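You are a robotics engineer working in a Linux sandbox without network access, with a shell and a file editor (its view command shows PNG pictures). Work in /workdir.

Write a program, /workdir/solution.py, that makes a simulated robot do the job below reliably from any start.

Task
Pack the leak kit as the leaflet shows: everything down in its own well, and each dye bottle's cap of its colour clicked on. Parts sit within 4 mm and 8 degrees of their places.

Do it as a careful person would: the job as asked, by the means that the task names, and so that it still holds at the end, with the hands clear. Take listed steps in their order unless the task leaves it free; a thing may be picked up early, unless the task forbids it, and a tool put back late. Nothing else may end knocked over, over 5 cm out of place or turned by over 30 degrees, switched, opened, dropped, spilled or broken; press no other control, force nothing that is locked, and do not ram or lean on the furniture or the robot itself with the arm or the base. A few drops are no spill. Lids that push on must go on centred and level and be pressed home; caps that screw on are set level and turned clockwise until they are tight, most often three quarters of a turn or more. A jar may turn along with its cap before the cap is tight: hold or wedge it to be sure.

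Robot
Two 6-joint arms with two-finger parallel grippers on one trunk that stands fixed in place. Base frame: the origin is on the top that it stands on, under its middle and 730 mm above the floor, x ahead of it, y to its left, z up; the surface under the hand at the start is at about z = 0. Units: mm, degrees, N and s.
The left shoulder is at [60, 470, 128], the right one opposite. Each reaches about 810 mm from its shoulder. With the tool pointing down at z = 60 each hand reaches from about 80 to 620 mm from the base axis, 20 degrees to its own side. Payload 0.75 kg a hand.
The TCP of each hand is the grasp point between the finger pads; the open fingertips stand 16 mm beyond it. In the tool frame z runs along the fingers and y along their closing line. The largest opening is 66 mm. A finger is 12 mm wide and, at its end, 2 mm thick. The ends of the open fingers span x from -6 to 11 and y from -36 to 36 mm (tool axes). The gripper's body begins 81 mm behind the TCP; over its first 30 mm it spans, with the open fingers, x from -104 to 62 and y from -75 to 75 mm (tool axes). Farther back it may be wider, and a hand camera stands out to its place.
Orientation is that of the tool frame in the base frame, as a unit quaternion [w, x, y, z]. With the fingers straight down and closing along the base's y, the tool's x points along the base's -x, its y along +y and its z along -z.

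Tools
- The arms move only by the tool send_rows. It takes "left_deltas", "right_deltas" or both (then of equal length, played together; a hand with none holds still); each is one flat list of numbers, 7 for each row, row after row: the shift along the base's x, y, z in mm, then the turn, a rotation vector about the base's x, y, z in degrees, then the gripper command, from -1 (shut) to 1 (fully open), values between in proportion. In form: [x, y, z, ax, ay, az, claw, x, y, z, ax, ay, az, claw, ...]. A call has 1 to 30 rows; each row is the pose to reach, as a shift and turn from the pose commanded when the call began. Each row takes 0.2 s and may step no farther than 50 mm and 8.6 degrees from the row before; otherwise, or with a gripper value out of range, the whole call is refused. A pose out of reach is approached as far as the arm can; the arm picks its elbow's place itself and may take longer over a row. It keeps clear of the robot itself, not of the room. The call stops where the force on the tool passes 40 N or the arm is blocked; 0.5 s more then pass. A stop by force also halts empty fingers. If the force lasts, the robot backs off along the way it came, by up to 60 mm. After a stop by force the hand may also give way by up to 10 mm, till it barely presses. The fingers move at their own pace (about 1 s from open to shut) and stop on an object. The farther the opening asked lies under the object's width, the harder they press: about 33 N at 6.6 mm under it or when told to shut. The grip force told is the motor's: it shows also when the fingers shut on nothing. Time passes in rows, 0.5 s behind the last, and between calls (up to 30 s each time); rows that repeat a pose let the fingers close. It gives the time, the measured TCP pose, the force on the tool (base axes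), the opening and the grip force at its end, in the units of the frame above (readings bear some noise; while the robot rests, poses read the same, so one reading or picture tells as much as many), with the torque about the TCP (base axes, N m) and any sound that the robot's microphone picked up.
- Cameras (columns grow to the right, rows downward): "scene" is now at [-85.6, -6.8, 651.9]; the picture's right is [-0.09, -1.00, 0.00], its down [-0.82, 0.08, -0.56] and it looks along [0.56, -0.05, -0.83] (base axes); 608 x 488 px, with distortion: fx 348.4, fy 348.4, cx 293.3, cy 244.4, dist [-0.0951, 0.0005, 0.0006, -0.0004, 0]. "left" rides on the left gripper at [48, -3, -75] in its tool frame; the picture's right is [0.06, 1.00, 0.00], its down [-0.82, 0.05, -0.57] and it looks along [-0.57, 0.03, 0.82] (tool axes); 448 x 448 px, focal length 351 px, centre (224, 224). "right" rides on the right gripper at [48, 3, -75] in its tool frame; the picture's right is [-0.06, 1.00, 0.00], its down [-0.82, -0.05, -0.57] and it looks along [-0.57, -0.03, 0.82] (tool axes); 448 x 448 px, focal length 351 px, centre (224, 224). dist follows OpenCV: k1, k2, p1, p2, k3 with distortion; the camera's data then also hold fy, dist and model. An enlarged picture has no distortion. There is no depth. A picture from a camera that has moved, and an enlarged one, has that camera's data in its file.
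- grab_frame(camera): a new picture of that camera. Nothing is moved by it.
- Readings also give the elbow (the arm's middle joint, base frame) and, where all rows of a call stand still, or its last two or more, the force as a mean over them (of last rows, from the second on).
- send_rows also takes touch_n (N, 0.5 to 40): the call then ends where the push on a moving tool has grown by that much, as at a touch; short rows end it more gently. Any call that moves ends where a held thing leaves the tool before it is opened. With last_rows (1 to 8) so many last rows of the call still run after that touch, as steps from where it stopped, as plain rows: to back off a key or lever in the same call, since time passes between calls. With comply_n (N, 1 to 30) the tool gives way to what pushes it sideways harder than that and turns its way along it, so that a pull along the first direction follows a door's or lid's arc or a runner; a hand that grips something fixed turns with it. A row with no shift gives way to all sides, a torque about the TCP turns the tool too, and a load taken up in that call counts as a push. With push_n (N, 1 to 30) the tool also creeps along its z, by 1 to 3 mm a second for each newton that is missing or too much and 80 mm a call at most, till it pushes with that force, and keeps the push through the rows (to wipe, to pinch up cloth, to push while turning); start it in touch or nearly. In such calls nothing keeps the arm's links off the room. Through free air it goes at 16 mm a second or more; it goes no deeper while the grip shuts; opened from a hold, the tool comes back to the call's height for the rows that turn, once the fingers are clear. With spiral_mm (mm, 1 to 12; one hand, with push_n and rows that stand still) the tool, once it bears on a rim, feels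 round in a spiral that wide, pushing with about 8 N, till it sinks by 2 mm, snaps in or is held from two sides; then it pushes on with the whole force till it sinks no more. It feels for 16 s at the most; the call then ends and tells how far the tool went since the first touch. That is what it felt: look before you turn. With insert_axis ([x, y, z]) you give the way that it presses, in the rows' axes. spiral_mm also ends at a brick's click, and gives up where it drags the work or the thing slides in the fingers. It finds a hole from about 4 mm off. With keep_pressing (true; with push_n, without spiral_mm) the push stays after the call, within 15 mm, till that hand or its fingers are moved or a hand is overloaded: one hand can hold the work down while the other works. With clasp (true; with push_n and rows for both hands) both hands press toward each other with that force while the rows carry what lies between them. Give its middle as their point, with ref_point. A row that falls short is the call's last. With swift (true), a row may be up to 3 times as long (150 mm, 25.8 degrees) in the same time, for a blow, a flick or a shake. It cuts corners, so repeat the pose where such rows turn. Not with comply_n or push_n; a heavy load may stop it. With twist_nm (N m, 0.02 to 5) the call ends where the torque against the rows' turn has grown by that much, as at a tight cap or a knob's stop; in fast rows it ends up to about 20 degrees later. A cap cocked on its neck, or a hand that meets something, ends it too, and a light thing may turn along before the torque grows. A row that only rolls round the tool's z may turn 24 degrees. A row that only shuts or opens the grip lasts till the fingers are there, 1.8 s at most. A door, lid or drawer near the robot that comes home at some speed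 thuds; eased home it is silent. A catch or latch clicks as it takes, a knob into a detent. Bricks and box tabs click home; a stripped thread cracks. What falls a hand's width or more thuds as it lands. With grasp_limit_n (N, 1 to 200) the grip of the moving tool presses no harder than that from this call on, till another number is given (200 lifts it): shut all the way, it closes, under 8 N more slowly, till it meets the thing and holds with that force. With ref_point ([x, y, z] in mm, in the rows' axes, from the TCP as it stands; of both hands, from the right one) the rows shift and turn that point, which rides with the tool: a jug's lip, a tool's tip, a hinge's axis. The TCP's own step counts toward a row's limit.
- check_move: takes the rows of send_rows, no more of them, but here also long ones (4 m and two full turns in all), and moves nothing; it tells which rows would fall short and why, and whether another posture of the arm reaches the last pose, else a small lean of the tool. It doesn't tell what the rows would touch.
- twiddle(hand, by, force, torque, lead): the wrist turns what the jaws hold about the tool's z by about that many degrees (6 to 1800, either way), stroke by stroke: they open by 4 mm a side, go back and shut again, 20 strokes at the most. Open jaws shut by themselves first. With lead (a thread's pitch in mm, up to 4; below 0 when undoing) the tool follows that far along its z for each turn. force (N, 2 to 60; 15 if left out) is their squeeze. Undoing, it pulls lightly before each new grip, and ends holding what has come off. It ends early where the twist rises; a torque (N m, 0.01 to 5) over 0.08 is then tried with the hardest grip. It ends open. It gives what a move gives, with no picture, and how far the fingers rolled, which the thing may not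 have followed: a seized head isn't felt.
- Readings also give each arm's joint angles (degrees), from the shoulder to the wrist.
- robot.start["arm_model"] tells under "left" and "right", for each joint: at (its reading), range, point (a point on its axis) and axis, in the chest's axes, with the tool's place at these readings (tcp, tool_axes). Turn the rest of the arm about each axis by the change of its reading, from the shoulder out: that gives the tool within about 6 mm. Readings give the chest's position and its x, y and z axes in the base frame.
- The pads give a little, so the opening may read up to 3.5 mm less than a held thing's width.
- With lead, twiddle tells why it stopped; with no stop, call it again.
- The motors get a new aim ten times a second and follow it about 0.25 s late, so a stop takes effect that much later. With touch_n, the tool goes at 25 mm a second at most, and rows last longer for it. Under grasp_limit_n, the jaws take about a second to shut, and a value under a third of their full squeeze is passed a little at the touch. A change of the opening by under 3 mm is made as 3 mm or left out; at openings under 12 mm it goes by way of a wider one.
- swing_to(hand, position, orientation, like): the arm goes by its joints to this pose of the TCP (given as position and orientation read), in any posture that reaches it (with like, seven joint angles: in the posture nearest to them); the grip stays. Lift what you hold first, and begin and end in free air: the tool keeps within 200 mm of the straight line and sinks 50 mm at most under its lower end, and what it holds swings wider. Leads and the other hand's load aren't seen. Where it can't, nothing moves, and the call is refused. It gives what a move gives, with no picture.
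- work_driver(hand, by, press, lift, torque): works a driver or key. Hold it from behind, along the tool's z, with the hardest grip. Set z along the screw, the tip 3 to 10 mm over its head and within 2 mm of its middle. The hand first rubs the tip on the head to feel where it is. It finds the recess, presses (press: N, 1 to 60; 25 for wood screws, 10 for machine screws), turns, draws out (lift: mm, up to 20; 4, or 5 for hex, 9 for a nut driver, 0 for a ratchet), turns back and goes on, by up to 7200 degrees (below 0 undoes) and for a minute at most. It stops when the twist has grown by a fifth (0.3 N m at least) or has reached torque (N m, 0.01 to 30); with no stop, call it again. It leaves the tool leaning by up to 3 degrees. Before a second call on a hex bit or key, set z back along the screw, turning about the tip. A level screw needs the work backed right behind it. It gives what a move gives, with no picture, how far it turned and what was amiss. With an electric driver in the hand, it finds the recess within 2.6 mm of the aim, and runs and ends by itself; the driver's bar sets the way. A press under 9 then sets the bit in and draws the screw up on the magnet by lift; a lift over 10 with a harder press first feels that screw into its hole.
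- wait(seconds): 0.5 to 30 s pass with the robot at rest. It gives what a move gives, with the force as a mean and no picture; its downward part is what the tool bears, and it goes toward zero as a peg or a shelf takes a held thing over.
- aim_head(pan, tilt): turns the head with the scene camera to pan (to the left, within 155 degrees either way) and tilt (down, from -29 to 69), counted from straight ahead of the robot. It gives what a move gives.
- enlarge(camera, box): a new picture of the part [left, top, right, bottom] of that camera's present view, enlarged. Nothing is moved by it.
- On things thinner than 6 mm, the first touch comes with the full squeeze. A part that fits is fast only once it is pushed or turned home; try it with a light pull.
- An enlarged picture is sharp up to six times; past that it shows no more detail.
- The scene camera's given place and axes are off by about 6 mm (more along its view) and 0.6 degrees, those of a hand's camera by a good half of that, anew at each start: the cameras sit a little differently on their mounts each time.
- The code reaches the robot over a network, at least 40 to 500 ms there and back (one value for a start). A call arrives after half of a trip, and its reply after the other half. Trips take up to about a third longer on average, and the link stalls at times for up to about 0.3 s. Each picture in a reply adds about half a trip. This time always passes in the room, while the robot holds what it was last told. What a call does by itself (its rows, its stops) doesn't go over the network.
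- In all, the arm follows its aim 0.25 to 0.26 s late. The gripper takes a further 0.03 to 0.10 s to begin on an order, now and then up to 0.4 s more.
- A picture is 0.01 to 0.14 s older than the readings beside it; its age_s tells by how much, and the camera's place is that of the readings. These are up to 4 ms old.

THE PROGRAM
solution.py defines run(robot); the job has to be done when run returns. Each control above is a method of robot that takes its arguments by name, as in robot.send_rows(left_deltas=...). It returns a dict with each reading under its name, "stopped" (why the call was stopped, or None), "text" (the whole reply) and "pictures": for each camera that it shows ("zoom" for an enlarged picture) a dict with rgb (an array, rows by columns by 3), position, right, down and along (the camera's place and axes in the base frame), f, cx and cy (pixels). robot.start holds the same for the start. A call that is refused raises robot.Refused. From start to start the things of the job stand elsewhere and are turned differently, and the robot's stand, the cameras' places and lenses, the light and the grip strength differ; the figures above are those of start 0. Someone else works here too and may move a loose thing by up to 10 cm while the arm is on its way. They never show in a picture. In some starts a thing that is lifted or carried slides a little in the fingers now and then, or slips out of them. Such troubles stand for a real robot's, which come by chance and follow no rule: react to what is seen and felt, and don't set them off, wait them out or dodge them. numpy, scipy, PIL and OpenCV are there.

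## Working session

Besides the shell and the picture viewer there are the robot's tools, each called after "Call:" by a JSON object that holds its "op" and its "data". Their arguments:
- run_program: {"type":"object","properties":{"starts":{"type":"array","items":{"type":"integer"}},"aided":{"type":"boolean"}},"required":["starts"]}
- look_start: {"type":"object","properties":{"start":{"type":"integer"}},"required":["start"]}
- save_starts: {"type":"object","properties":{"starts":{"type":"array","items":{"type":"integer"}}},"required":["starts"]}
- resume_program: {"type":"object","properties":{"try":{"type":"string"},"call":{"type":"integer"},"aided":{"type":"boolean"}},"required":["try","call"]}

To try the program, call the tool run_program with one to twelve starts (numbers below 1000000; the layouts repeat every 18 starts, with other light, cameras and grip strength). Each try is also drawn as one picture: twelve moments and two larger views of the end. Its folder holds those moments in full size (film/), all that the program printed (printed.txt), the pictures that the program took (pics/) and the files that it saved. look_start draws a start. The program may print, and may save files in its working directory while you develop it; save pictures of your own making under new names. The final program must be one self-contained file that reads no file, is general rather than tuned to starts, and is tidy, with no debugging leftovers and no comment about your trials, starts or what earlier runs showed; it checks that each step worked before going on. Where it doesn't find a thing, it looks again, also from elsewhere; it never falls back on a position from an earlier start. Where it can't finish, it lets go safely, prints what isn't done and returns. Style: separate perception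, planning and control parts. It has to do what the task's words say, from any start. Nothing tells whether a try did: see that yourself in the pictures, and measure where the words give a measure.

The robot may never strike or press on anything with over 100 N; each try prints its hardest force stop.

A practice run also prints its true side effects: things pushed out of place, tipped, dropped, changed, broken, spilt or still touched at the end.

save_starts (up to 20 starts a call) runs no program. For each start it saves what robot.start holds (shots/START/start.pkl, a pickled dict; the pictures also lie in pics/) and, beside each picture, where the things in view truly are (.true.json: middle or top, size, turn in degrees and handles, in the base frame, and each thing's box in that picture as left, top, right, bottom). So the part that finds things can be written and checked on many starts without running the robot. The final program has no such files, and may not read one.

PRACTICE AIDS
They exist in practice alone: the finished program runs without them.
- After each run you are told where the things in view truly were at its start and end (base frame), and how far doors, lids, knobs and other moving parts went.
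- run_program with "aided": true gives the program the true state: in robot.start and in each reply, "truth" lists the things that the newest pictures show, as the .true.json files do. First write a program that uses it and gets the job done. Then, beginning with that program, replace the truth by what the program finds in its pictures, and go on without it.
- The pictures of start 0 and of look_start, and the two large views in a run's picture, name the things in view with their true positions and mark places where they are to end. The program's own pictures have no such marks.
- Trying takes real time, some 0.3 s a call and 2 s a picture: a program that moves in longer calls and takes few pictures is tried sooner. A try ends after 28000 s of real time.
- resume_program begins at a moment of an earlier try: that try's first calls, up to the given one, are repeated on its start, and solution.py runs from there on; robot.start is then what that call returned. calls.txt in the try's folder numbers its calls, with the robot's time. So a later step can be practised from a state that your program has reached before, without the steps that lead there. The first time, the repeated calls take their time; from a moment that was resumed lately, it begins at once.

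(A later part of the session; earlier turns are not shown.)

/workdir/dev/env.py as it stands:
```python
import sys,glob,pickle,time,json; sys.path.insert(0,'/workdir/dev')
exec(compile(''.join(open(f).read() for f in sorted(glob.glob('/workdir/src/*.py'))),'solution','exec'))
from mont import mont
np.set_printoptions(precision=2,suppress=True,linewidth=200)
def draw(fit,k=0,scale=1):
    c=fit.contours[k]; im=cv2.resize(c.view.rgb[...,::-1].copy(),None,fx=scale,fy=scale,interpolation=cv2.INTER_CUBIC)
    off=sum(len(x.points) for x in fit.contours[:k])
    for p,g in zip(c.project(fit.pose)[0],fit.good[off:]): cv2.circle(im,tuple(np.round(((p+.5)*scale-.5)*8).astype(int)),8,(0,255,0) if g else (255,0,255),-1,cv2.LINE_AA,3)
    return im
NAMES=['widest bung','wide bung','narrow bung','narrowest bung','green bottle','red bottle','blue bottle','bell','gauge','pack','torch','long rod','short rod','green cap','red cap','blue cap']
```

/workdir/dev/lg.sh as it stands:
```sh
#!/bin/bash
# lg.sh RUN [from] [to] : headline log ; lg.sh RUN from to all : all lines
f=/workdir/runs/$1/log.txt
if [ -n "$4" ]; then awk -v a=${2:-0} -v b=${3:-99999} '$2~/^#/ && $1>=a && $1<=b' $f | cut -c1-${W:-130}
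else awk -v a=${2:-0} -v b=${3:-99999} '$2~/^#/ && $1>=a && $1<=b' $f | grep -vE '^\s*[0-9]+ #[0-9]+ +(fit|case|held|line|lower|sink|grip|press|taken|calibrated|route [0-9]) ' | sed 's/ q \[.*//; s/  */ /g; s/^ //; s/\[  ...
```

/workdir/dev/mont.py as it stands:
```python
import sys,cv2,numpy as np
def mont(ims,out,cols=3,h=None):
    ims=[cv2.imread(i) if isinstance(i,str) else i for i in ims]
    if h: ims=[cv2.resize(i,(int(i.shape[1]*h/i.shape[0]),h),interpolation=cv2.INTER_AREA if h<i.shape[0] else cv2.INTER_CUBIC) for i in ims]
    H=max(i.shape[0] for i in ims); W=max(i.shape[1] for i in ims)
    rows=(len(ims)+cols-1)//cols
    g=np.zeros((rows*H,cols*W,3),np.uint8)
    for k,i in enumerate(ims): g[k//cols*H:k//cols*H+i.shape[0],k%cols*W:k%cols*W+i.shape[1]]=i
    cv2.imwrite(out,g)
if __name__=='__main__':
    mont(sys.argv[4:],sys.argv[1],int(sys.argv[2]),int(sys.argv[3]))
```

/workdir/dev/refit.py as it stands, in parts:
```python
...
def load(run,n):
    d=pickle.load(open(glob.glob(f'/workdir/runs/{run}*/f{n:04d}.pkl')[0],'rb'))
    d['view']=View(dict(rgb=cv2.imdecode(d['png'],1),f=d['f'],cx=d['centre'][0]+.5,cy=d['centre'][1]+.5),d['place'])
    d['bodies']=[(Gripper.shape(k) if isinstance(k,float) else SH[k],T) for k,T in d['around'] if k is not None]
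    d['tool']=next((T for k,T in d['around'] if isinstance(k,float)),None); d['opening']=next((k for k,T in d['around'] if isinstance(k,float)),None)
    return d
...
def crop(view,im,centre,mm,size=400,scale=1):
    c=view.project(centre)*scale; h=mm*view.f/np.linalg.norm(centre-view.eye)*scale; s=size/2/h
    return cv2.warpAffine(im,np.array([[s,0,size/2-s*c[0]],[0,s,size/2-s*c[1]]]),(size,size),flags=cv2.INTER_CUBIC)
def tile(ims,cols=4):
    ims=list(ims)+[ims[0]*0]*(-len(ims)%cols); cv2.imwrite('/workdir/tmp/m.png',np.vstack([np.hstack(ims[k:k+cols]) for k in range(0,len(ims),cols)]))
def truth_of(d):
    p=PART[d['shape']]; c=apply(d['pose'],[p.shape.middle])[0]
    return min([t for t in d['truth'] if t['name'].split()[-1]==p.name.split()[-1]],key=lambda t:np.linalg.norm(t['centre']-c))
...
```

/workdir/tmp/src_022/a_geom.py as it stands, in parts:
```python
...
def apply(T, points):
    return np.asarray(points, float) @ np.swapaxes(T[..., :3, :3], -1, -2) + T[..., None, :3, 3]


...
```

```bash
cd /workdir; W=110 dev/lg.sh 023_start16 830 1124 | head -40; cat > dev/v.py <<'E'
from refit import *
ims=[]
for n in (16,280,282,283,286,289):
    d=load('023_start16',n); im=cv2.imread('/workdir/runs/023_start16/d%04d.jpg'%n)
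    ims.append(crop(d['view'],im,apply(d['pose'],[11*Z])[0],35,330))
print(truth_of(d))
tile(ims,3)
E
timeout 100 python3 dev/v.py
```

```text
835 #647 stray [-0.8 -0.3 1. -0.6 0.3] h0.5 F [-3 -2 2]
844 #656 both d218 q0.78/346 d219 q0.78/346 [0.6 0. 1.2 -0. -1. -0.1]
844 #656 PACKED green bottle [1.4 0.2 1.5 -0.2 -1. -0. ] TRUE [-15.2 -7.1 -1.6] tilt 0 yaw 12.0
844 #659 TAKE blue cap right [564.2 -456. 21.5] tilt 29 w 19.40
861 #673 SET blue cap final cost 4.68 tilt 60 lift -0.0
874 #681 stray [-0.5 -0.5 1.3 -0.3 -0.1] h1.5 F [-2 -2 0]
876 #682 SOUND heard: snap
876 #682 stray [2.4 0.3 0.8 1.7 -1.2] h-0.9 F [3 4 12]
881 #689 capped True
881 #689 PACKED blue cap [0. -0. 0. 0. 0. 0.] TRUE [-13.3 -7.5 -1.8] tilt 0 yaw -103.0
886 #693 TAKE red cap left [454.6 329.5 21.6] tilt 21 w 19.40
902 #707 SET red cap final cost 19.94 tilt 69 lift 0.0
933 #730 stray [-0.1 0.3 -1.1 -1.1 -0.3] h1.2 F [1 0 6]
934 #731 stray [1.2 -1.6 -1.4 3.1 0.8] h0.4 F [4 -5 13]
936 #732 stray [1.4 -1.9 -1.3 3. 0.8] h0.3 F [-2 -1 17]
937 #733 SOUND heard: snap
937 #733 stray [1.3 -0.5 -1.8 2. 0.5] h-0.1 F [-6 1 20]
942 #740 capped False
942 #740 LEFT red cap None 
949 #747 FOUND [('red cap', [502.0, -136.0, 90.0])] missing [] 0.40
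949 #748 TAKE red cap right [501.6 -136.3 90.1] tilt 1 w 19.40
955 #751 capped True
957 #753 capped True
962 #757 PRESS ON red cap
963 #759 stray [-0.1 -0.3 0.1 0.2 0. ] h0.1 F [-2 -2 3]
964 #760 stray [-0. -0.4 -0.2 0. 0.1] h-0.1 F [1 -1 8]
966 #761 stray [0.1 -0.3 -0.3 -0.2 0. ] h-0.1 F [-2 -2 11]
967 #762 stray [0.5 -0.3 -0.3 -0.3 0. ] h-0.3 F [1 -1 14]
968 #763 stray [0.7 -0.2 -0.3 -0.4 0.1] h-0.5 F [1 0 18]
969 #764 stray [1.2 -0.4 -0.2 -0.2 0.1] h-0.8 F [3 2 26]
970 #765 stray [1.4 -0.3 -0.2 -0.3 0.1] h-0.9 F [0 -1 25]
972 #766 stray [1.5 -0.4 -0.2 -0.3 -0. ] h-1.2 F [3 2 28]
973 #767 stray [1.5 -0.2 -0.1 -0.3 -0.1] h-1.4 F [-1 -2 26]
974 #768 stray [1.7 -0.2 0.2 -0.3 0.1] h-1.4 F [-4 -4 25]
981 #775 capped True
981 #775 LEFT red cap [0. -0. -0. 0. 0. 0.] TRUE [-14.1 -7.3 -1.9] tilt 0 yaw 101.0
981 #778 TAKE red cap right [500.1 -136.7 89.9] tilt 0 w 19.40
984 #781 capped True
986 #783 capped True
992 #788 PRESS ON red cap
{'name': 'bottle cap', 'centre': [622.0, -39.0, 22.0], 'size': [19.0, 19.0, 24.0], 'yaw': -81.0, 'tilt': 90, 'foot_top_z': [10.0, 33.0]}
```

View /workdir/tmp/m.png

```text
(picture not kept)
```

```bash
cd /workdir; cat src/d_wsearch.py
```

```text
# ======================================================================================
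# Perception: searching pictures for the case, the leaflet and the parts
# ======================================================================================

PLAIN = [PAINT[name] for name in ('mat', 'foam', 'table')]


class Survey:
    """A view at half its size, with how well the known bodies explain each of its pixels."""

    def __init__(self, view, bodies, small_things=True):
        self.view, self.small_things, (width, height) = view, small_things, view.size // 2
        self.pixels = 2 * grid(range(width), range(height)) + .5
        self.rays = view.rays(self.pixels).reshape(-1, 3)
        self.depth, self.paint, _ = (a.reshape(height, width) for a in cast(bodies + view.screens(), view.eye, self.rays))
        small = cv2.resize(view.rgb[:2 * height, :2 * width], (int(width), int(height)), interpolation=cv2.INTER_AREA)
        self.tones, plain = tones(small), np.isin(self.paint, PLAIN)
        self.misfits, self.known = {}, np.where(self.paint == PAINT['unknown'], 3, 6).astype(np.float32)
        if small_things:
            span = np.clip(30 * view.f / np.median(np.minimum(self.depth, 1000)), 8, 100)
            usual = tones(cv2.medianBlur(small, 2 * int(span) + 1))
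            self.known = np.minimum(self.known, (((self.tones - usual) / np.float32([.05, .07, .11])) ** 2).sum(-1))
        plain = plain if (self.paint == PAINT['mat']).mean() < .03 else self.paint == PAINT['mat']
        if plain.any():
            self.tones -= np.median(self.tones[plain] - PAINT_TONES[self.paint[plain]], 0)
        self.explain(self.paint)
        self.known[self.paint == PAINT['finger']] = 0

    def misfit(self, paint):
        """How unlike a paint each pixel is; shade and glare make a colour paler, but keep its hue."""
        if paint not in self.misfits:
            tone = PAINT_TONES[paint]
            strength, hue = np.linalg.norm(tone[:2]), unit(tone[:2])
            axes = np.array([np.r_[hue, 0] / (.12 + .25 * strength), np.r_[-hue[1], hue[0], 0] / (.06 + .08 * strength), Z / .27])
            axes *= 2 if paint in PLAIN else 1
            self.misfits[paint] = np.minimum((((self.tones - tone) @ axes.T.astype(np.float32)) ** 2).sum(-1), 9)
        return self.misfits[paint]

    def explain(self, paints):
        for paint in np.unique(paints[paints >= 0]):
            near = cv2.dilate((paints == paint).astype(np.uint8), np.ones((3, 3), np.uint8)) > 0
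            self.known[near] = np.minimum(self.known, self.misfit(paint))[near]

    def add(self, shape, T):
        """Takes one more body as known, with all that lies within its outline."""
        depth, paint, _ = (a.reshape(self.depth.shape) for a in cast([(shape, T)], self.view.eye, self.rays))
        inside = depth < self.depth
        self.explain(np.where(inside, paint, -1))
        self.known[inside], self.depth[inside] = 0, depth[inside]

    def unexplained(self, points, size):
        """Whether anything that is not yet known shows at these points, or within size of them."""
        pixels = self.view.project(points)
        span = int(size * self.view.f / np.median(np.linalg.norm(points - self.view.eye, axis=1)) / 2) + 1
        u, v = np.clip(pixels / 2, 0, self.view.size // 2 - 1).astype(int).T
        return self.view.shows(pixels, 8) & (cv2.blur(self.known, (span, span))[v, u] >= 1.2 * self.small_things - 1e-3)

    def sweep(self, shape, T, shifts):
        """How much better the pixels are explained with the shape at T moved by each of the shifts, less what stays
        unexplained round its outline."""
        view, middles = self.view, apply(T, [shape.middle])[0] + shifts
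        far = ((middles - view.eye) @ view.place[:3, 2:3]).astype(np.float32)
        size = np.sort(shape.high - shape.low)
        steps = np.arange(-1.3 * shape.reach, 1.3 * shape.reach, np.sqrt(size[1] * size[2]) / 11) * 1.2 * view.f / far.mean()
        offsets = grid(steps, steps).reshape(-1, 2).astype(np.float32)
        depth, paints, which = cast([(shape, shifted(T, shifts.mean(0)))], view.eye,
                                    view.rays(view.project(middles.mean(0)) + offsets))
        inside = which == 0
        ring = cv2.dilate(inside.astype(np.uint8).reshape(len(steps), -1), np.ones((3, 3), np.uint8)).ravel() > inside
        centres = view.project(middles).astype(np.float32)

        def cells(mask):
            return tuple(np.clip((centres[:, k:k + 1] + far.mean() / far * offsets[mask, k]) / 2 + .25, 0,
                                 self.known.shape[1 - k] - 1).astype(np.int32) for k in (1, 0))

        kinds, layer, counts = np.unique(paints[inside], return_inverse=True, return_counts=True)
        v, u = cells(inside)
        gains = np.array([self.known - self.misfit(paint) for paint in kinds])[layer, v, u]
        weights = counts[layer] ** -.5 / np.sqrt(counts).sum()
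        if not self.small_things:
            return gains @ weights
        away = np.linalg.norm(middles - view.eye, axis=1)[:, None] + depth[inside] - np.linalg.norm(middles.mean(0) - view.eye)
        return (gains * (self.depth[v, u] > away - 12)) @ weights - .4 * self.known[cells(ring)].mean(1)


def likely_poses(surveys, shape, poses, places, count, apart):
    """The best (score, pose, view) triples for a shape at these poses moved to these places, some way apart."""
    found, middle = [], places + apply(poses[0], [shape.middle])[0] * Z
    nearest = np.argmin([survey.view.off_centre(middle) for survey in surveys], 0)
    for k, survey in enumerate(surveys):
        here = places[(nearest == k) & survey.unexplained(middle, shape.reach)]
        for T in poses if len(here) else ():
            scores = survey.sweep(shape, T, here)
            for _ in range(4):
                best = scores.argmax()
                found.append((scores[best], shifted(T, here[best]), survey.view))
                scores[np.linalg.norm(here - here[best], axis=1) < apart] = -np.inf
    found.sort(key=lambda triple: -triple[0])
    kept = []
    for triple in found:
        near = [other for other in kept if np.linalg.norm(apply(other[1] - triple[1], [shape.middle])) < apart]
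        if len(kept) < count and len(near) < 3 and all(np.abs(other[1] - triple[1])[:3, :3].max() > .3 for other in near):
            kept.append(triple)
    return kept


class Overview:
    """The scene camera, its pose set right by the case that stands level on the mat."""

    def __init__(self, robot, arms):
        self.robot, self.arms, self.fix, self.whole = robot, arms, np.eye(4), None

    def aim(self, pan):
        self.robot.aim_head(pan=float(pan), tilt=50.)
        self.whole = self.robot.grab_frame(camera='scene')['pictures']['scene']

    def look(self, centre, radius):
        """An enlarged view of what lies within radius of a point."""
        whole = View(self.whole)
        local = (np.asarray(centre) - whole.eye) @ whole.place[:3, :3]
        flat, (k1, k2) = local[:2] / local[2], self.whole['dist'][:2]
        half = np.minimum(radius / local[2] * whole.f * whole.size / whole.size[1], whole.size / 2 - 1)
        middle = flat * (1 + k1 * (flat @ flat) + k2 * (flat @ flat) ** 2) * whole.f + whole.centre
        middle = np.clip(middle, half, whole.size - half)
        view = View(self.robot.enlarge(camera='scene', box=np.r_[middle - half, middle + half].tolist())['pictures']['zoom'])
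        view.place = self.fix @ view.place
        return view.screen(self.arms())


RESTING, ASKEW = np.array([6, 6, 1, 1, 1, 12.]), np.array([6, 6, 6, 12, 12, 12.])


def wing_pose(view, part, T, around):
    """A bung's pose, turned about its axis to where the outline of its wing agrees best with the view."""
    wing, around = Shape(part.shape.solids[-1:]), around + view.screens() + [(Shape(part.shape.solids[:-1]), T)]

    def agreement(turn):
        contour = Contour(view, wing, turn, around)
        if not len(contour.points):
            return 0
        pixels, normals, scale = contour.project(turn)
        strength = contour.strength(pixels, normals, np.array([-.7, 0, .7]) * np.median(scale)).max(1)
        return (np.minimum(strength, 1).sum() + 1.5) / (len(strength) + 10)

    return max(T @ spin(2, np.arange(0, 180, 4)), key=agreement)


def cap_cues(view, T):
    """How well a view bears out that a cap lies this way round: by the groove near its closed end, and by whether
    the end that faces the camera has a dark bore."""
    light, middle, axis = np.log(view.smooth.sum(-1) + 30), apply(T, [12 * Z])[0], T[:3, 2]
    lean, side = unit(view.eye - middle) @ axis, unit(np.cross(axis, view.eye - middle))

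    def arc(radius, degrees):
        return radius * (np.cross(side, axis) * np.cos(np.radians(degrees))[:, None] + side * np.sin(np.radians(degrees))[:, None])

    profile = sample(light, view.project(middle + arc(9.7, pitches(45, 5))[:, None] + np.outer(np.arange(4.5, 9.6, .25), axis))).mean(0)
    groove = (np.minimum(profile[:-8], profile[8:]) - profile[4:-4]).max()
    rows = np.array([arc(radius, way + pitches(25)) for radius in (7.3, 2.5) for way in (90, -90)])
    face = sample(light, view.project(middle + 12 * np.sign(lean) * axis + rows)).mean(1)
    bore = np.clip((face[:2].min() - face[2:].mean() - .35) / .15, -1, 1) * (abs(lean) > .45)
    return np.clip(groove / .02, 0, 3) - bore * np.sign(lean)


def right_way_round(fit, refit):
    """A cap's outline is much the same from both ends: turns its fit end for end if the view speaks for that."""
    other = refit(fit.pose @ turned(np.eye(4), about(0, 180), fit.shape.middle))
    gain = cap_cues(fit.views[0], other.pose) - cap_cues(fit.views[0], fit.pose)
    return other if gain + 3 * (other.quality - fit.quality) > 1 else fit


def best_fit(view, part, guess, around, spread, reach):
    """Fits a part; a cap is tried both ways round, and a bung's wing at all angles."""
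    fit = Fit([view], part.shape, guess, around, spread, reach)
    if part.winged and reach > 3:
        return max(fit, Fit([view], part.shape, wing_pose(view, part, fit.pose, around), around, spread, 2), key=lambda fit: fit.merit)
    return right_way_round(fit, lambda T: Fit([view], part.shape, T, around, spread, 3)) if part.bottle else fit


class Finder:
    """Keeps the world's poses in step with what the scene camera shows."""

    def __init__(self, world, overview):
        self.world, self.overview = world, overview

    def find_case(self):
        world, view = self.world, self.overview.look([460, 0, FOAM_TOP], 330)
        ground = [(world.fixtures[0], pose([460, y, FOAM_TOP])) for y in (-150, 150)]
        places = np.insert(grid(range(330, 620, 10), range(-250, 251, 10)).reshape(-1, 2), 2, FOAM_TOP, 1)
        guesses = likely_poses([Survey(view, ground, False)], world.case_shape, spin(2, np.arange(0, 360, 10)), places, 4, 40)
        fit = max((Fit([view], world.case_shape, T, ground, [12, 12, 8, .6, .6, 5], 20) for _, T, _ in guesses),
                  key=lambda fit: fit.quality)
        fit = Fit([view], world.case_shape, fit.pose, [(shape, fit.pose) for shape in world.fixtures], [8, 8, 8, .6, .6, 2], 3)
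        if fit.quality > .6:
            world.case = pose(np.r_[fit.pose[:2, 3], FOAM_TOP], about(2, heading(fit.pose[:3, 0])))
            self.overview.fix = world.case @ inverse(fit.pose) @ self.overview.fix
        return fit.quality > .6

    def find_leaflet(self, least):
        world, view = self.world, self.overview.look([200, 0, 80], 400)
        around, shape = world.bodies(world.leaflet_shape), world.leaflet_shape
        places = np.insert(grid(range(100, 300, 8), range(-240, 241, 8)).reshape(-1, 2), 2, 0, 1)
        guesses = likely_poses([Survey(view, around, False)], shape, spin(2, pitches(35, 5)), places, 8, 20)
        fit = max((Fit([view], shape, T, around, [15, 40, 1, .2, .2, 4], 40) for _, T, _ in guesses), key=lambda fit: fit.quality)
        if fit.quality > least:
            world.leaflet = fit.pose
        return fit.quality > least

    def find_workplace(self):
        """Finds the case and the leaflet, turning the head if need be."""
        for pan, least in ((0, .7), (-20, .7), (20, .7), (0, .5)):
            self.overview.aim(pan)
            if self.find_case() and self.find_leaflet(least):
                return True
        return False

    def panorama(self):
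        return [self.overview.look(centre, 235) for centre in apply(self.world.case, [(0, y, -20) for y in (-300, 0, 300)])]

    def follow_case(self, view):
        """If the case has been shoved, moves it in the world, and with it the mat and all that lies on them."""
        world = self.world
        fit = Fit([view], world.case_shape, world.case, world.bodies(world.case_shape), [6, 6, .1, .05, .05, 2], 10)
        shove = difference(fit.pose, world.case)
        if fit.quality > .6 and fit.count > 150 and np.abs(shove * (1, 1, 0, 0, 0, 3)).max() > 1.2:
            moved = pose(world.case[:3, 3] + shove[:3] * (1, 1, 0), about(2, heading(fit.pose[:3, 0])))
            for part in world.parts:
                if part.pose is not None and world.level(part.centre()[:2]) > 0:
                    part.pose = moved @ inverse(world.case) @ part.pose
            world.case = moved

    def review(self, parts):
        """Forgets those of these parts that are in plain view of the camera, but no longer where they were."""
        views, gone = self.panorama(), []
        self.follow_case(views[1])
        for part in parts:
            view = min(views, key=lambda view: view.off_centre(part.centre()))
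            fit = Fit([view], part.shape, part.pose, self.world.bodies(part.shape), [2, 2, 1.5, 2, 2, 4], 3)
            bare = len(Contour(view, part.shape, part.pose, []).points)
            if fit.quality < .33 and fit.expected > .5 * bare:
                gone.append(part)
        for part in gone:
            self.world.lose(part)
        return gone

    def case_view(self, centre):
        """An enlarged view of a piece of the case, set right by the case itself."""
        world, view = self.world, self.overview.look(centre, 100)
        fit = Fit([view], world.case_shape, world.case, world.bodies(world.case_shape), [1.5, 1.5, .3, .03, .03, .4], 4,
                  apply(inverse(world.case), [centre])[0])
        if fit.quality > .55:
            view.place = world.case @ inverse(fit.pose) @ view.place
        return view

    def triangulate(self, part, view):
        """Fits a part in the case to a view from the hand and one from the head together, which tell its height."""
        fit = Fit([view, self.case_view(part.centre())], part.shape, part.pose, self.world.bodies(part.shape), [2, 2, 3, 3, 3, 4], 5)
        if fit.quality > .4:
            part.pose = fit.pose

    def audit(self):
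        """Forgets the places of those packed parts that plainly show out of their seats."""
        world = self.world
        self.follow_case(self.overview.look(world.case[:3, 3], 235))
        views = [self.case_view(centre) for centre in apply(world.case, [(0, y, 10) for y in (-100, 0, 100)])]
        for part in [part for part in world.parts if part.packed]:
            view = min(views, key=lambda view: view.off_centre(part.centre()))
            fit = Fit([view], part.shape, part.pose, world.bodies(part.shape), [1.5, 1.5, 2, 3, 3, 4], 5)
            seen, part.pose = part.pose, fit.pose
            if fit.expected > 30 and not (fit.quality > .4 and world.near_seat(part, 4, 3.5, 8)):
                world.lose(part)
            else:
                part.pose = seen

    def inventory(self, views, thorough):
        """Searches the views for the parts whose place isn't known: the surest finds first, to rule out their looks."""
        world = self.world
        surveys = [Survey(view, world.bodies(*[part.shape for part in world.parts])) for view in views]
        for part in world.parts:
            for survey in surveys if part.pose is not None else ():
                survey.add(part.shape, part.pose)
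        found = []
        for least in (.68, .55, .42):
            for part in sorted(world.missing(), key=lambda part: part.drab):
                fit = self.search(part, surveys, part.rests if thorough else part.rests[:part.usual], thorough, least)
                if fit:
                    part.pose, found = fit.pose, found + [part]
                    for survey in surveys:
                        survey.add(part.shape, part.pose)
        return found

    def search(self, part, surveys, rests, thorough, least):
        """Looks for a part that rests in one of these ways; gives the best fit, if it is of the least quality."""
        world, around = self.world, self.world.bodies(part.shape)
        hunches = [(world.case @ home, [1.5, 5, 1, 1, 1, 1.5], least - .2) for home in part.homes]
        if part.last is not None:
            seats = [world.seat(part)] if part.bottle is None or part.bottle.pose is not None else []
            hunches += [(T, [3, 3, 4, 4, 4, 6], max(least, .6)) for T in seats + [part.last]]
        for T, spread, enough in hunches:
            view = min((survey.view for survey in surveys), key=lambda view: view.off_centre(T[:3, 3]))
            fit = Fit([view], part.shape, T, around, spread, 6)
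            if fit.quality > enough and fit.count > 25:
                return fit
        guesses = []
        for rest in rests:
            poses = spin(2, part.headings(rest, 20)) @ rest
            guesses += likely_poses(surveys, part.shape, poses, world.ground(thorough), 6 if least > .6 else 12, 15)
        best, merit = None, 0
        for score, T, view in sorted(guesses, key=lambda triple: -triple[0])[:8 if least > .6 else 16]:
            for spread in [RESTING, ASKEW][:1 + thorough] if score > 0 and score / 8 + .9 > merit else ():
                fit = Fit([view], part.shape, T, around, spread, 8)
                if fit.quality > least and fit.count > 15 and fit.quality + score / 8 - .1 * (spread is ASKEW) > merit:
                    best, merit = fit, fit.quality + score / 8 - .1 * (spread is ASKEW)
        return best

    def inspect(self, part):
        """Sharpens a part's pose in an enlarged view."""
        view = self.overview.look(part.centre(), 95)
        fit = best_fit(view, part, part.pose, self.world.bodies(part.shape), [3, 3, 1, 3, 3, 8], 4)
        if fit.quality > .45:
            part.pose = fit.pose
```

```bash
cd /workdir; t=$(grep "TAKE wide bung" runs/023_start14/log.txt | head -1 | awk '{print $1}'); dev/lg.sh 023_start14 $((t-1)) $((t+260)) all | sed 's/  */ /g; s/\[ /[/g; s/ q \[.*//' | grep -vE "case d|line|route|stray|sink" | cut -c1-130 | head -64
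```

```text
 197 #136 both d54 q0.91/432 d55 q0.91/432 [0. 0.3 0.5 0.5 0.2 0.1]
 197 #136 PACKED widest bung [1. 0.4 0.5 0.5 0.3 -5.4] TRUE [-6.3 -7.4 -0.4] tilt 0 yaw -96.0
 197 #139 TAKE wide bung right [281. -373.6 24.8] tilt 10 w 17.00
 202 #142 fit wide bung d56 q0.95/273 [-0.5 -0.2 0.5 -0.4 0.1 -0.1]
 204 #144 fit wide bung d57 q0.90/248 [0.2 0.2 0. 0. -0. 0. ]
 207 #146 lower [0. -0.4 -1.4 -0. 0.1 -0.1] 1
 208 #147 grip 0.00 -> 10.00 31.80
 208 #147 taken True TRUE [-5.7 -8.4 -0.4] tilt 0 yaw 108.0
 209 #149 held d58 q0.89/209 [-0.4 0.2 0.8 0.1 0.1 0. ] w 10.00 sq
 209 #149 SET wide bung final cost 0.75 tilt 10 lift 0.0
 213 #150 STOPPED stopped in row 9 (right hand): the held thing left the tool; the commanded pose is now the measured one
 213 #150 SOUND heard: thud
 213 #150 SETBACK stopped in row 9 (right hand): the held thing left the tool; the commanded pose is now the measured one
 219 #159 FOUND [('wide bung', [202.0, -515.0, 21.0])] missing [] 1.73
 219 #160 fit wide bung d59 q0.77/337 [0.1 -0.2 -0.3 8.2 -1.6 0.5]
 219 #160 TAKE wide bung right [201.9 -514.9 20.8] tilt 45 w 42.00
 225 #163 fit wide bung d60 q0.84/301 [-1.2 1.1 1.5 -0.3 -0.4 -0.5]
 227 #165 fit wide bung d61 q0.89/297 [-0.2 0. -0.1 -0.1 0.5 -0.1]
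 230 #167 lower [0.3 -0.7 -1.4 -0.1 0.1 -0. ] 1
 232 #168 grip 0.00 -> 26.90 29.20
 233 #169 grip 53.00 -> 52.90 0.00
 233 #169 SETBACK the fingers did not close on it
 233 #172 TAKE wide bung right [200.5 -513.7 22.2] tilt 45 w 42.00
 238 #175 fit wide bung d62 q0.81/301 [0.1 -0.7 -0.4 0.3 -0. 0.1]
 240 #177 fit wide bung d63 q0.81/286 [0.2 0.1 -0. 0.2 -0. 0.1]
 242 #179 lower [0.1 -0.3 -0.5 -0.1 -0.2 0.1] 1
 244 #180 grip 0.00 -> 27.00 31.00
 245 #181 grip 53.00 -> 52.90 0.00
 245 #181 SETBACK the fingers did not close on it
 245 #184 TAKE wide bung right [200.8 -514.3 21.8] tilt 48 w 42.00
 255 #188 fit wide bung d64 q0.68/282 [0.6 -0.3 0.8 4.3 0.4 -0.7]
 255 #188 fit wide bung d65 q0.67/273 [0.7 -0.3 1. 3.1 1.9 -0.7]
 257 #190 fit wide bung d66 q0.79/269 [-0.1 -0.1 -0.1 -1. 0.7 0.4]
 260 #192 lower [0. -0.2 0.3 -0.2 -0.3 -0.3] 1
 262 #193 grip 0.00 -> 26.70 30.50
 263 #194 grip 53.00 -> 52.70 0.30
 263 #194 SETBACK the fingers did not close on it
 263 #197 TAKE wide bung right [201.3 -514.7 22.5] tilt 47 w 42.00
 277 #202 fit wide bung d67 q0.71/264 [-0.1 -0.3 0.8 -0.8 0.5 -0.4]
 279 #204 fit wide bung d68 q0.71/238 [-0.1 0. -0.4 -0.2 -0. 0.5]
 283 #207 lower [-0. -0.2 0.1 -0.3 -0.1 0.2] 1
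 285 #208 grip 0.00 -> 27.40 29.70
 286 #209 grip 53.00 -> 53.00 0.00
 286 #209 SETBACK the fingers did not close on it
 286 #212 TAKE wide bung right [201. -515. 23.] tilt 52 w 42.00
 295 #216 fit wide bung d69 q0.82/303 [0.3 2.2 -0.7 -0.3 -1.9 -0.5]
 297 #218 fit wide bung d70 q0.87/305 [0.1 0. -0.5 0.3 -0. 0.2]
 300 #220 lower [-0.2 0.4 0.4 0. -0.1 0.2] 1
 302 #221 grip 0.00 -> 26.90 30.00
 303 #222 grip 53.00 -> 53.00 0.50
 303 #222 SETBACK the fingers did not close on it
 303 #225 TAKE wide bung right [201.4 -512.8 21.8] tilt 38 w 42.00
 313 #229 fit wide bung d71 q0.27/283 [2.3 -6.3 0.2 40. -2.6 3.3]
 313 #229 fit wide bung d72 q0.84/275 [-0.5 -6.4 0.7 22.7 -2.5 1. ]
 313 #229 taken False TRUE [-3.9 -8.8 -1.5] tilt 90 yaw -96.0
 313 #229 TAKE wide bung right [200.9 -519.2 22.5] tilt 51 w 17.00
 320 #232 fit wide bung d73 q0.83/324 [-0.7 0.1 -0.7 -0.4 0.1 0.8]
 322 #234 fit wide bung d74 q0.82/305 [0. -0.2 -0. 0.2 0.2 -0.2]
 325 #236 lower [-0.2 -0.4 0.1 -0.2 -0.1 -0.2] 1
 326 #237 grip 0.00 -> 10.20 31.80
 326 #237 taken True TRUE [-6.2 -8.7 -0.8] tilt 91 yaw -99.0
 328 #239 held d75 q0.65/257 [2.4 -0.4 1.5 0.3 -0.5 -0.3] w 10.20 sq
 328 #239 held d76 q0.82/260 [1.5 -0.1 7.5 -2.2 2.7 -2.4] w 10.20 sq
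 328 #239 SET wide bung final cost 8.39 tilt 43 lift 0.0
```

```bash
cd /workdir; for s in 9 5 4 13 7 17 11 14 16 3; do echo "== $s $(tail -1 runs/023_start$s/log.txt | cut -c1-40)"; awk '/TAKE/{p=$4" "$5} /SETBACK|BLOCKED|LEFT|MAKESHIFT|GONE|MOVED|OVERLOOK|AUDIT \[./{k=$3; if(k=="SETBACK") k=$4" "$5" "$6" "$7; c[p":"k]++} END{for(x in c) printf "%s x%d; ",x,c[x]; print ""}' runs/023_start$s/log.txt | sed 's/ right:/:/g; s/ left:/:/g; s/ x1;/;/g'; done
```

```text
== 9 1776 #1154 END real 2469 cpu 69
blue bottle:the fingers are blocked; narrowest bung:LEFT; green bottle:LEFT; red cap:LEFT; green cap:the fingers are blocked x3; pack:BLOCKED; green cap:AUDIT; bell:LEFT; wide bung:LEFT; red cap:MAKESHIFT; red cap:the fingers are blocked; gauge:LEFT; blue cap:MAKESHIFT; blue cap:LEFT; widest bung:LEFT x5; 
== 5 1206 #855 END real 1803 cpu 46
green bottle:LEFT; red cap:LEFT; bell:MAKESHIFT; pack:LEFT; green cap:AUDIT; widest bung:LEFT x3; 
== 4 1286 #986 END real 1971 cpu 60
red bottle:LEFT; pack:stopped in row 5; green bottle:LEFT; red cap:LEFT x2; green cap:LEFT; gauge:BLOCKED; green cap:AUDIT; gauge:LEFT; blue cap:MAKESHIFT; widest bung:LEFT x2; 
== 13 1769 #1271 END real 2646 cpu 76
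widest bung:AUDIT x2; red bottle:LEFT; green bottle:LEFT; red cap:LEFT; long rod:LEFT; green cap:AUDIT; bell:stopped in row 1; widest bung:LEFT x18; 
== 7 1157 #772 END real 1710 cpu 44
green bottle:LEFT; green cap:AUDIT; torch:stopped in row 6; widest bung:LEFT; 
== 17 1348 #848 END real 1983 cpu 46
narrowest bung:LEFT; torch:GONE; green cap:AUDIT; gauge:LEFT; blue bottle:LEFT; blue cap:LEFT; 
== 11 1599 #1201 END real 2516 cpu 74
widest bung:AUDIT x2; green bottle:LEFT; red bottle:BLOCKED; green cap:AUDIT; blue cap:LEFT; widest bung:LEFT x21; 
== 14 1719 #1362 END real 2791 cpu 78
green bottle:LEFT; blue bottle:BLOCKED x6; wide bung:AUDIT x2; green cap:AUDIT; blue bottle:it does not go; wide bung:LEFT x15; blue bottle:LEFT; wide bung:stopped in row 9; widest bung:LEFT; wide bung:the fingers did not x5; 
== 16 1447 #1229 END real 2542 cpu 78
green bottle:LEFT; red cap:LEFT x14; green cap:the fingers are blocked; pack:BLOCKED; green cap:it is not where x8; green cap:AUDIT; red cap:MAKESHIFT x2; green cap:MAKESHIFT x7; widest bung:LEFT; 
== 3  644 #447 END real 1078 cpu 68
gauge:GONE; gauge:stopped in row 6 x2; narrowest bung:LEFT; narrow bung:it is not where; gauge:MAKESHIFT; gauge:stopped in row 7; gauge:stopped in row 8; gauge:the fingers are blocked; gauge:the fingers did not; gauge:it is not where; gauge:GONE x3; bell:it is not where; 
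```

```bash
cd /workdir; f(){ sed 's/  */ /g; s/\[ /[/g; s/ q \[.*//' | cut -c1-118; }; grep -B6 "fingers are blocked" runs/023_start9/log.txt | grep -E "TAKE|lower|fit" | f | head -18; echo; t=$(grep "BLOCKED blue" runs/023_start14/log.txt | head -1 | awk '{print $1}'); dev/lg.sh 023_start14 $((t-42)) $((t+50)) all | grep -vE "case d|route" | f | head -36; grep -E "(LEFT|PACKED) wide bung" runs/023_start14/log.txt | sed 's/.*yaw//' | tr '\n' ' '
```

```text
1150 #746 fit blue bottle d270 q0.65/256 [0.2 -0.1 -0.7 0. -0.5 -0.3]
1150 #746 fit blue bottle d271 q0.75/250 [1.1 0. -1.4 0.1 -2.8 -0.1]
1153 #748 fit blue bottle d272 q0.62/263 [-0.3 -0.1 0. 0. -0.5 -0.1]
1153 #748 fit blue bottle d273 q0.67/251 [0.8 -0.1 -2.1 0.1 -2.9 -0. ]
1159 #752 lower [-0.2 -2.3 3. -0.7 -0.4 -0.1] 3
1500 #971 TAKE red cap right [564.3 -63.8 21.6] tilt 40 w 27.74
1510 #974 fit red cap d347 q0.74/61 [-1.9 1.7 1. -0. -0.1 0.6]
1512 #976 fit red cap d348 q0.82/74 [-0. -1. 0.8 0.2 0.4 0.3]
1520 #981 lower [1.8 1.9 6.3 0.9 -0.3 -0.3] 3
1653 #1069 TAKE green cap right [572.6 -133.6 21.6] tilt 34 w 19.40
1659 #1072 fit green cap d374 q0.71/72 [0.9 2.6 0.5 -0.1 0. 0.2]
1662 #1074 fit green cap d375 q0.72/67 [0.7 0.2 0.4 -0.1 0. -1.2]
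1674 #1082 lower [1.5 0.4 3.1 0.1 -0.5 -0.3] 3
1674 #1085 TAKE green cap right [574.2 -130.8 22.5] tilt 42 w 19.40
1685 #1089 fit green cap d376 q0.86/79 [-1.5 -0.1 0.3 0.1 -0. -0.4]
1688 #1091 fit green cap d377 q0.90/81 [0.1 -0.2 0.5 0.2 -0.1 -0.6]
1700 #1099 lower [-2.5 -0.8 3.2 -0.5 0.3 1. ] 3
1700 #1102 TAKE green cap right [572.8 -131. 23.3] tilt 34 w 19.40

 809 #605 line [0.4 2.1 0.5 -0.1 -0.3] -> [-0.3 0.2 0.4 0.1 -0.2] h6 1
 812 #608 lower [0.3 -0.4 1.2 -0.2 -0.4 -0.2] 3
 815 #609 grip 0.00 -> 26.50 15.20
 815 #609 taken True TRUE [-8.4 -6.5 1.9] tilt 90 yaw 88.0
 816 #611 held d195 q0.72/222 [0.2 0.2 1.1 -0.2 2.2 0.4] w 26.50 
 816 #611 SET blue bottle final cost 4.86 tilt 52 lift 0.0
 832 #615 held d197 q0.84/214 [2.4 -0.1 1. 0.5 -5.1 -0.6] w 26.50 
 840 #621 line [-2.2 1.7 5.1 -0.3 -0. ] -> [0.2 0. 1.8 0.5 -0.6] h19 6
 840 #622 held d199 q0.78/232 [-0. 0. -0. 0. -0.1 -0. ] w 26.50 
 847 #627 line [0.5 0.1 1.9 0.4 -0. ] -> [0.1 -0.4 1.6 0.9 0.3] h21 5
 847 #628 held d201 q0.81/232 [-0. -0. -0.1 0. -0.1 -0. ] w 26.50 
 847 #628 line [-0.1 -0.4 1.8 0.9 -0. ] -> [-0.1 -0.4 1.8 0.9 -0. ] h21 0
 851 #631 lower [-0.4 0.3 2.8 -2. -0.7 0.4] 3
 851 #632 held d202 q0.73/205 [0.1 0.1 -0.4 -0.1 -0.3 0.1] w 26.50 
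 851 #632 BLOCKED blue bottle TRUE [-6.8 -5.7 -1. ] tilt 3 yaw 147.0
 853 #634 held d204 q0.76/231 [0. -0. -0. 0. 0.1 -0.1] w 26.50 
 853 #634 line [-0.1 0.2 2. 0.8 -0. ] -> [-0.1 0.2 2. 0.8 -0. ] h8 0
 856 #637 lower [-0.8 -1. 2.9 -2.2 -0.8 -0.5] 3
 856 #638 held d205 q0.72/210 [0. 0. -0.4 -0.1 -0.5 0.1] w 26.50 
 856 #638 BLOCKED blue bottle TRUE [-7. -5.5 -1.2] tilt 3 yaw 147.0
 858 #640 held d207 q0.77/230 [0. -0. 0.1 0. 0.3 -0. ] w 26.50 
 860 #642 line [1.9 1.9 2.2 0.8 -0. ] -> [0.2 -0.2 1.6 1.2 -0.2] h5 2
 860 #643 held d209 q0.76/230 [-0. -0.1 0.1 -0. 0. -0. ] w 26.50 
 860 #643 line [0.2 -0. 1.5 1.2 -0. ] -> [0.2 -0. 1.5 1.2 -0. ] h5 0
 864 #646 lower [-0.3 -0.5 3.9 -1.8 -0.9 0.3] 3
 864 #647 held d210 q0.77/230 [-0.1 0. -0. -0. -0.1 0.1] w 26.50 
 864 #647 BLOCKED blue bottle TRUE [-7.3 -5.1 -0.1] tilt 3 yaw 147.0
 865 #649 held d212 q0.76/231 [0.1 -0. -0.1 0. 0.2 -0.1] w 26.50 
 867 #650 line [-2.9 -2.3 1.4 1.1 -0. ] -> [0.1 0.2 1.6 1. 0.3] h10 1
 867 #651 held d214 q0.77/230 [0. 0. -0.1 0. -0. -0. ] w 26.50 
 867 #651 line [0.1 0.1 1.7 0.9 -0. ] -> [0.1 0.1 1.7 0.9 -0. ] h9 0
 871 #654 lower [-0.2 -1. 3.4 -1.7 -0.9 0.2] 3
 871 #655 held d215 q0.77/230 [-0.1 0.1 0.1 -0.2 -0.1 0.2] w 26.50 
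 871 #655 BLOCKED blue bottle TRUE [-7. -5.6 -0.6] tilt 2 yaw 147.0
 872 #657 held d217 q0.76/230 [0.2 -0.2 -0.5 0.1 -0.4 -0.2] w 26.50 
 880 #663 line [2.5 0.9 2. 1.1 -0. ] -> [0.4 -0.4 1.4 1.2 -0.7] h14 6
 75.0  80.0  79.0  81.0  81.0  81.0  82.0  82.0  82.0  81.0  82.0  83.0  83.0  83.0  83.0 
```

```bash
cd /workdir; python3 dev/mont.py tmp/m.png 3 448 runs/023_start14/d0201.jpg runs/023_start14/d0202.jpg runs/023_start14/d0210.jpg;  f(){ sed 's/  */ /g; s/\[ /[/g' | cut -c1-118; }; dev/lg.sh 023_start14 816 816 all | grep SET | f;  dev/lg.sh 023_start14 880 990 all | grep -E "lower|BLOCK|SET|TAKE|PACKED|LEFT" | f
```

```text
 816 #611 SET blue bottle final cost 4.86 tilt 52 lift 0.0 q [46.2 48.6 59.6 55.3 41.8 -75.5]
 885 #667 lower [-1.1 -0.2 3.1 -1.6 -1.1 -0.2] 3
 885 #668 BLOCKED blue bottle TRUE [-6.8 -6. -0.5] tilt 2 yaw 147.0
 899 #681 lower [-0.4 -0.8 3.8 -1.3 -0.4 -0.1] 3
 899 #682 BLOCKED blue bottle TRUE [-7.6 -6.1 -0.9] tilt 2 yaw 147.0
 900 #683 SETBACK it does not go in
 900 #683 SET blue bottle [430.4 289.9 12. ] cost 12.13 tilt 46 lift 0.0 q [45. 9. 127.2 -67.7 40.4 113.8]
 923 #700 lower [1. 0.3 1.8 0. -0.3 -0.2] 3
 927 #705 LEFT blue bottle [-12.3 378.9 -7.2 0.3 -0.3 -0. ] TRUE [-10.4 -9.7 -0.9] tilt 0 yaw -108.0
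 927 #708 TAKE blue bottle left [432.4 291.7 48.9] tilt 30 w 28.20 q [13.7 26. 92.4 27.9 77.9 49.1]
 944 #719 lower [1.2 -0.9 0.7 -0.3 -0.6 0.1] 2
 948 #722 SET blue bottle final cost 1.32 tilt 30 lift 0.0 q [52.5 54. 40. 14.9 57.1 152.7]
 968 #738 lower [-0.2 0.1 1.9 0.3 -0.1 -0. ] 2
 983 #750 PACKED blue bottle [0.2 -1.1 1.6 -0.1 -0.1 -0. ] TRUE [-6.9 -7.7 -1.7] tilt 0 yaw -44.0
 983 #753 TAKE red bottle right [373.7 -265.8 47.6] tilt 1 w 28.20 q [32.7 9.7 112.1 0.1 58.1 -69.1]
```

View /workdir/tmp/m.png

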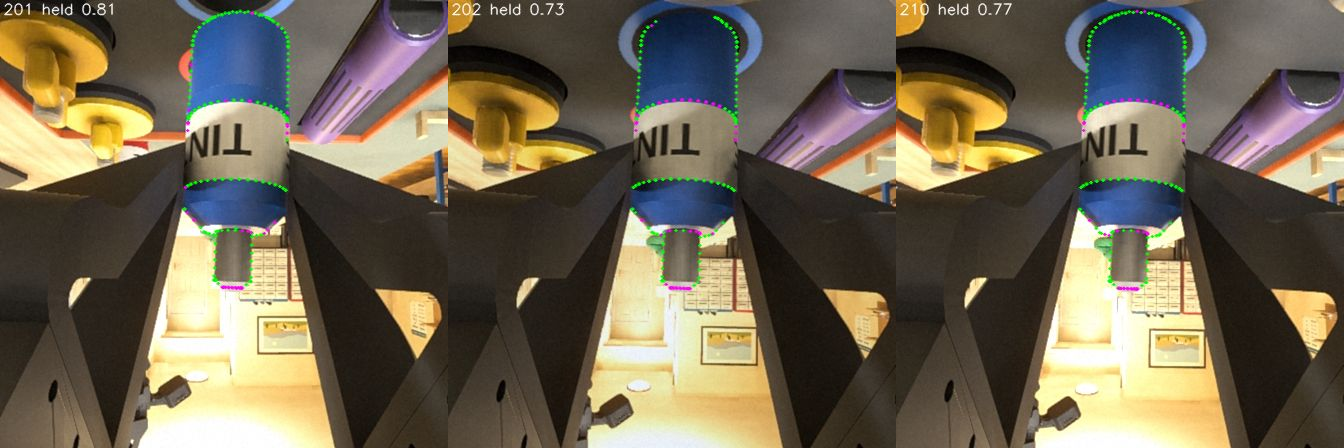

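```bash
cd /workdir; cat runs/023_start*/log.txt | awk '/ SET /{p=$4" "$5; l=$0; sub(/.*lift /,"",l); sub(/ q.*/,"",l); if(s!="")print s; s=""; loose=(p !~ /bung|cap/)} /TAKE/{if(s!="")print s; s=""; loose=0} /stray/&&loose{h=$0; sub(/.* h/,"",h); sub(/ F.*/,"",h); if(s=="") s=p" L"l":"; s=s" "h}' | awk '{n=split($0,a,":"); m=split(a[2],b," "); if(m>1) print}' | sed 's/ final//' | tr '\n' ';' | cut -c1-3000
```

```text
bell L0.0: 11.4 3.8;long rod L8.8: -0.5 -0.3;torch L12.5: 0.7 0.2;blue bottle L0.0: 0.7 1.1;red bottle L0.0: 1.4 0.8;green bottle L0.0: 1.0 0.3;bell L0.0: 2.2 -0.9;long rod L8.8: -0.6 -1.7;blue bottle L0.0: 19.1 9.9;red bottle L0.0: 1.5 0.5;torch L11.2: 0.8 -0.7;blue bottle L0.0: 16.0 5.9;red bottle L0.0: 1.6 1.0;green bottle L0.0: 1.3 0.5;pack L5.8: 1.9 -2.1;gauge L5.8: 0.8 -3.6;bell L0.0: 4.0 0.4;long rod L8.8: -0.6 -0.6;torch L11.2: -0.1 -0.2;blue bottle L0.0: 3.8 1.0;red bottle L0.0: 1.0 0.5;bell L10.0: 0.8 -6.2;long rod L10.0: 0.0 0.1;torch L11.2: -1.7 -2.0;blue bottle L0.0: 1.9 1.2;red bottle L0.0: 1.2 0.9;gauge L10.0: 1.8 -7.0;pack L5.0: 7.7 0.1;bell L0.0: 4.1 3.8;long rod L7.5: 0.5 1.0;short rod L13.8: -2.3 0.0;torch L13.8: 0.3 -0.0;blue bottle L0.0: 13.0 2.2;red bottle L0.0: 1.8 0.9;pack L5.0: 3.4 -2.2;gauge L5.8: 2.1 -4.0;bell L0.0: 8.0 0.3;blue bottle L0.0: 5.3 0.4;red bottle L0.0: 1.6 1.2;green bottle L0.0: 1.2 0.4;pack L5.0: 9.8 4.9;bell L2.5: 3.5 -1.8;torch L10.0: -0.3 1.2;blue bottle L0.0: 3.2 0.7;red bottle L0.0: 1.0 0.8;gauge L6.7: 0.9 -4.0;torch L10.0: -2.5 -0.2;blue bottle L0.8: 4.2 -0.8;red bottle L0.0: 1.2 1.2;
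```

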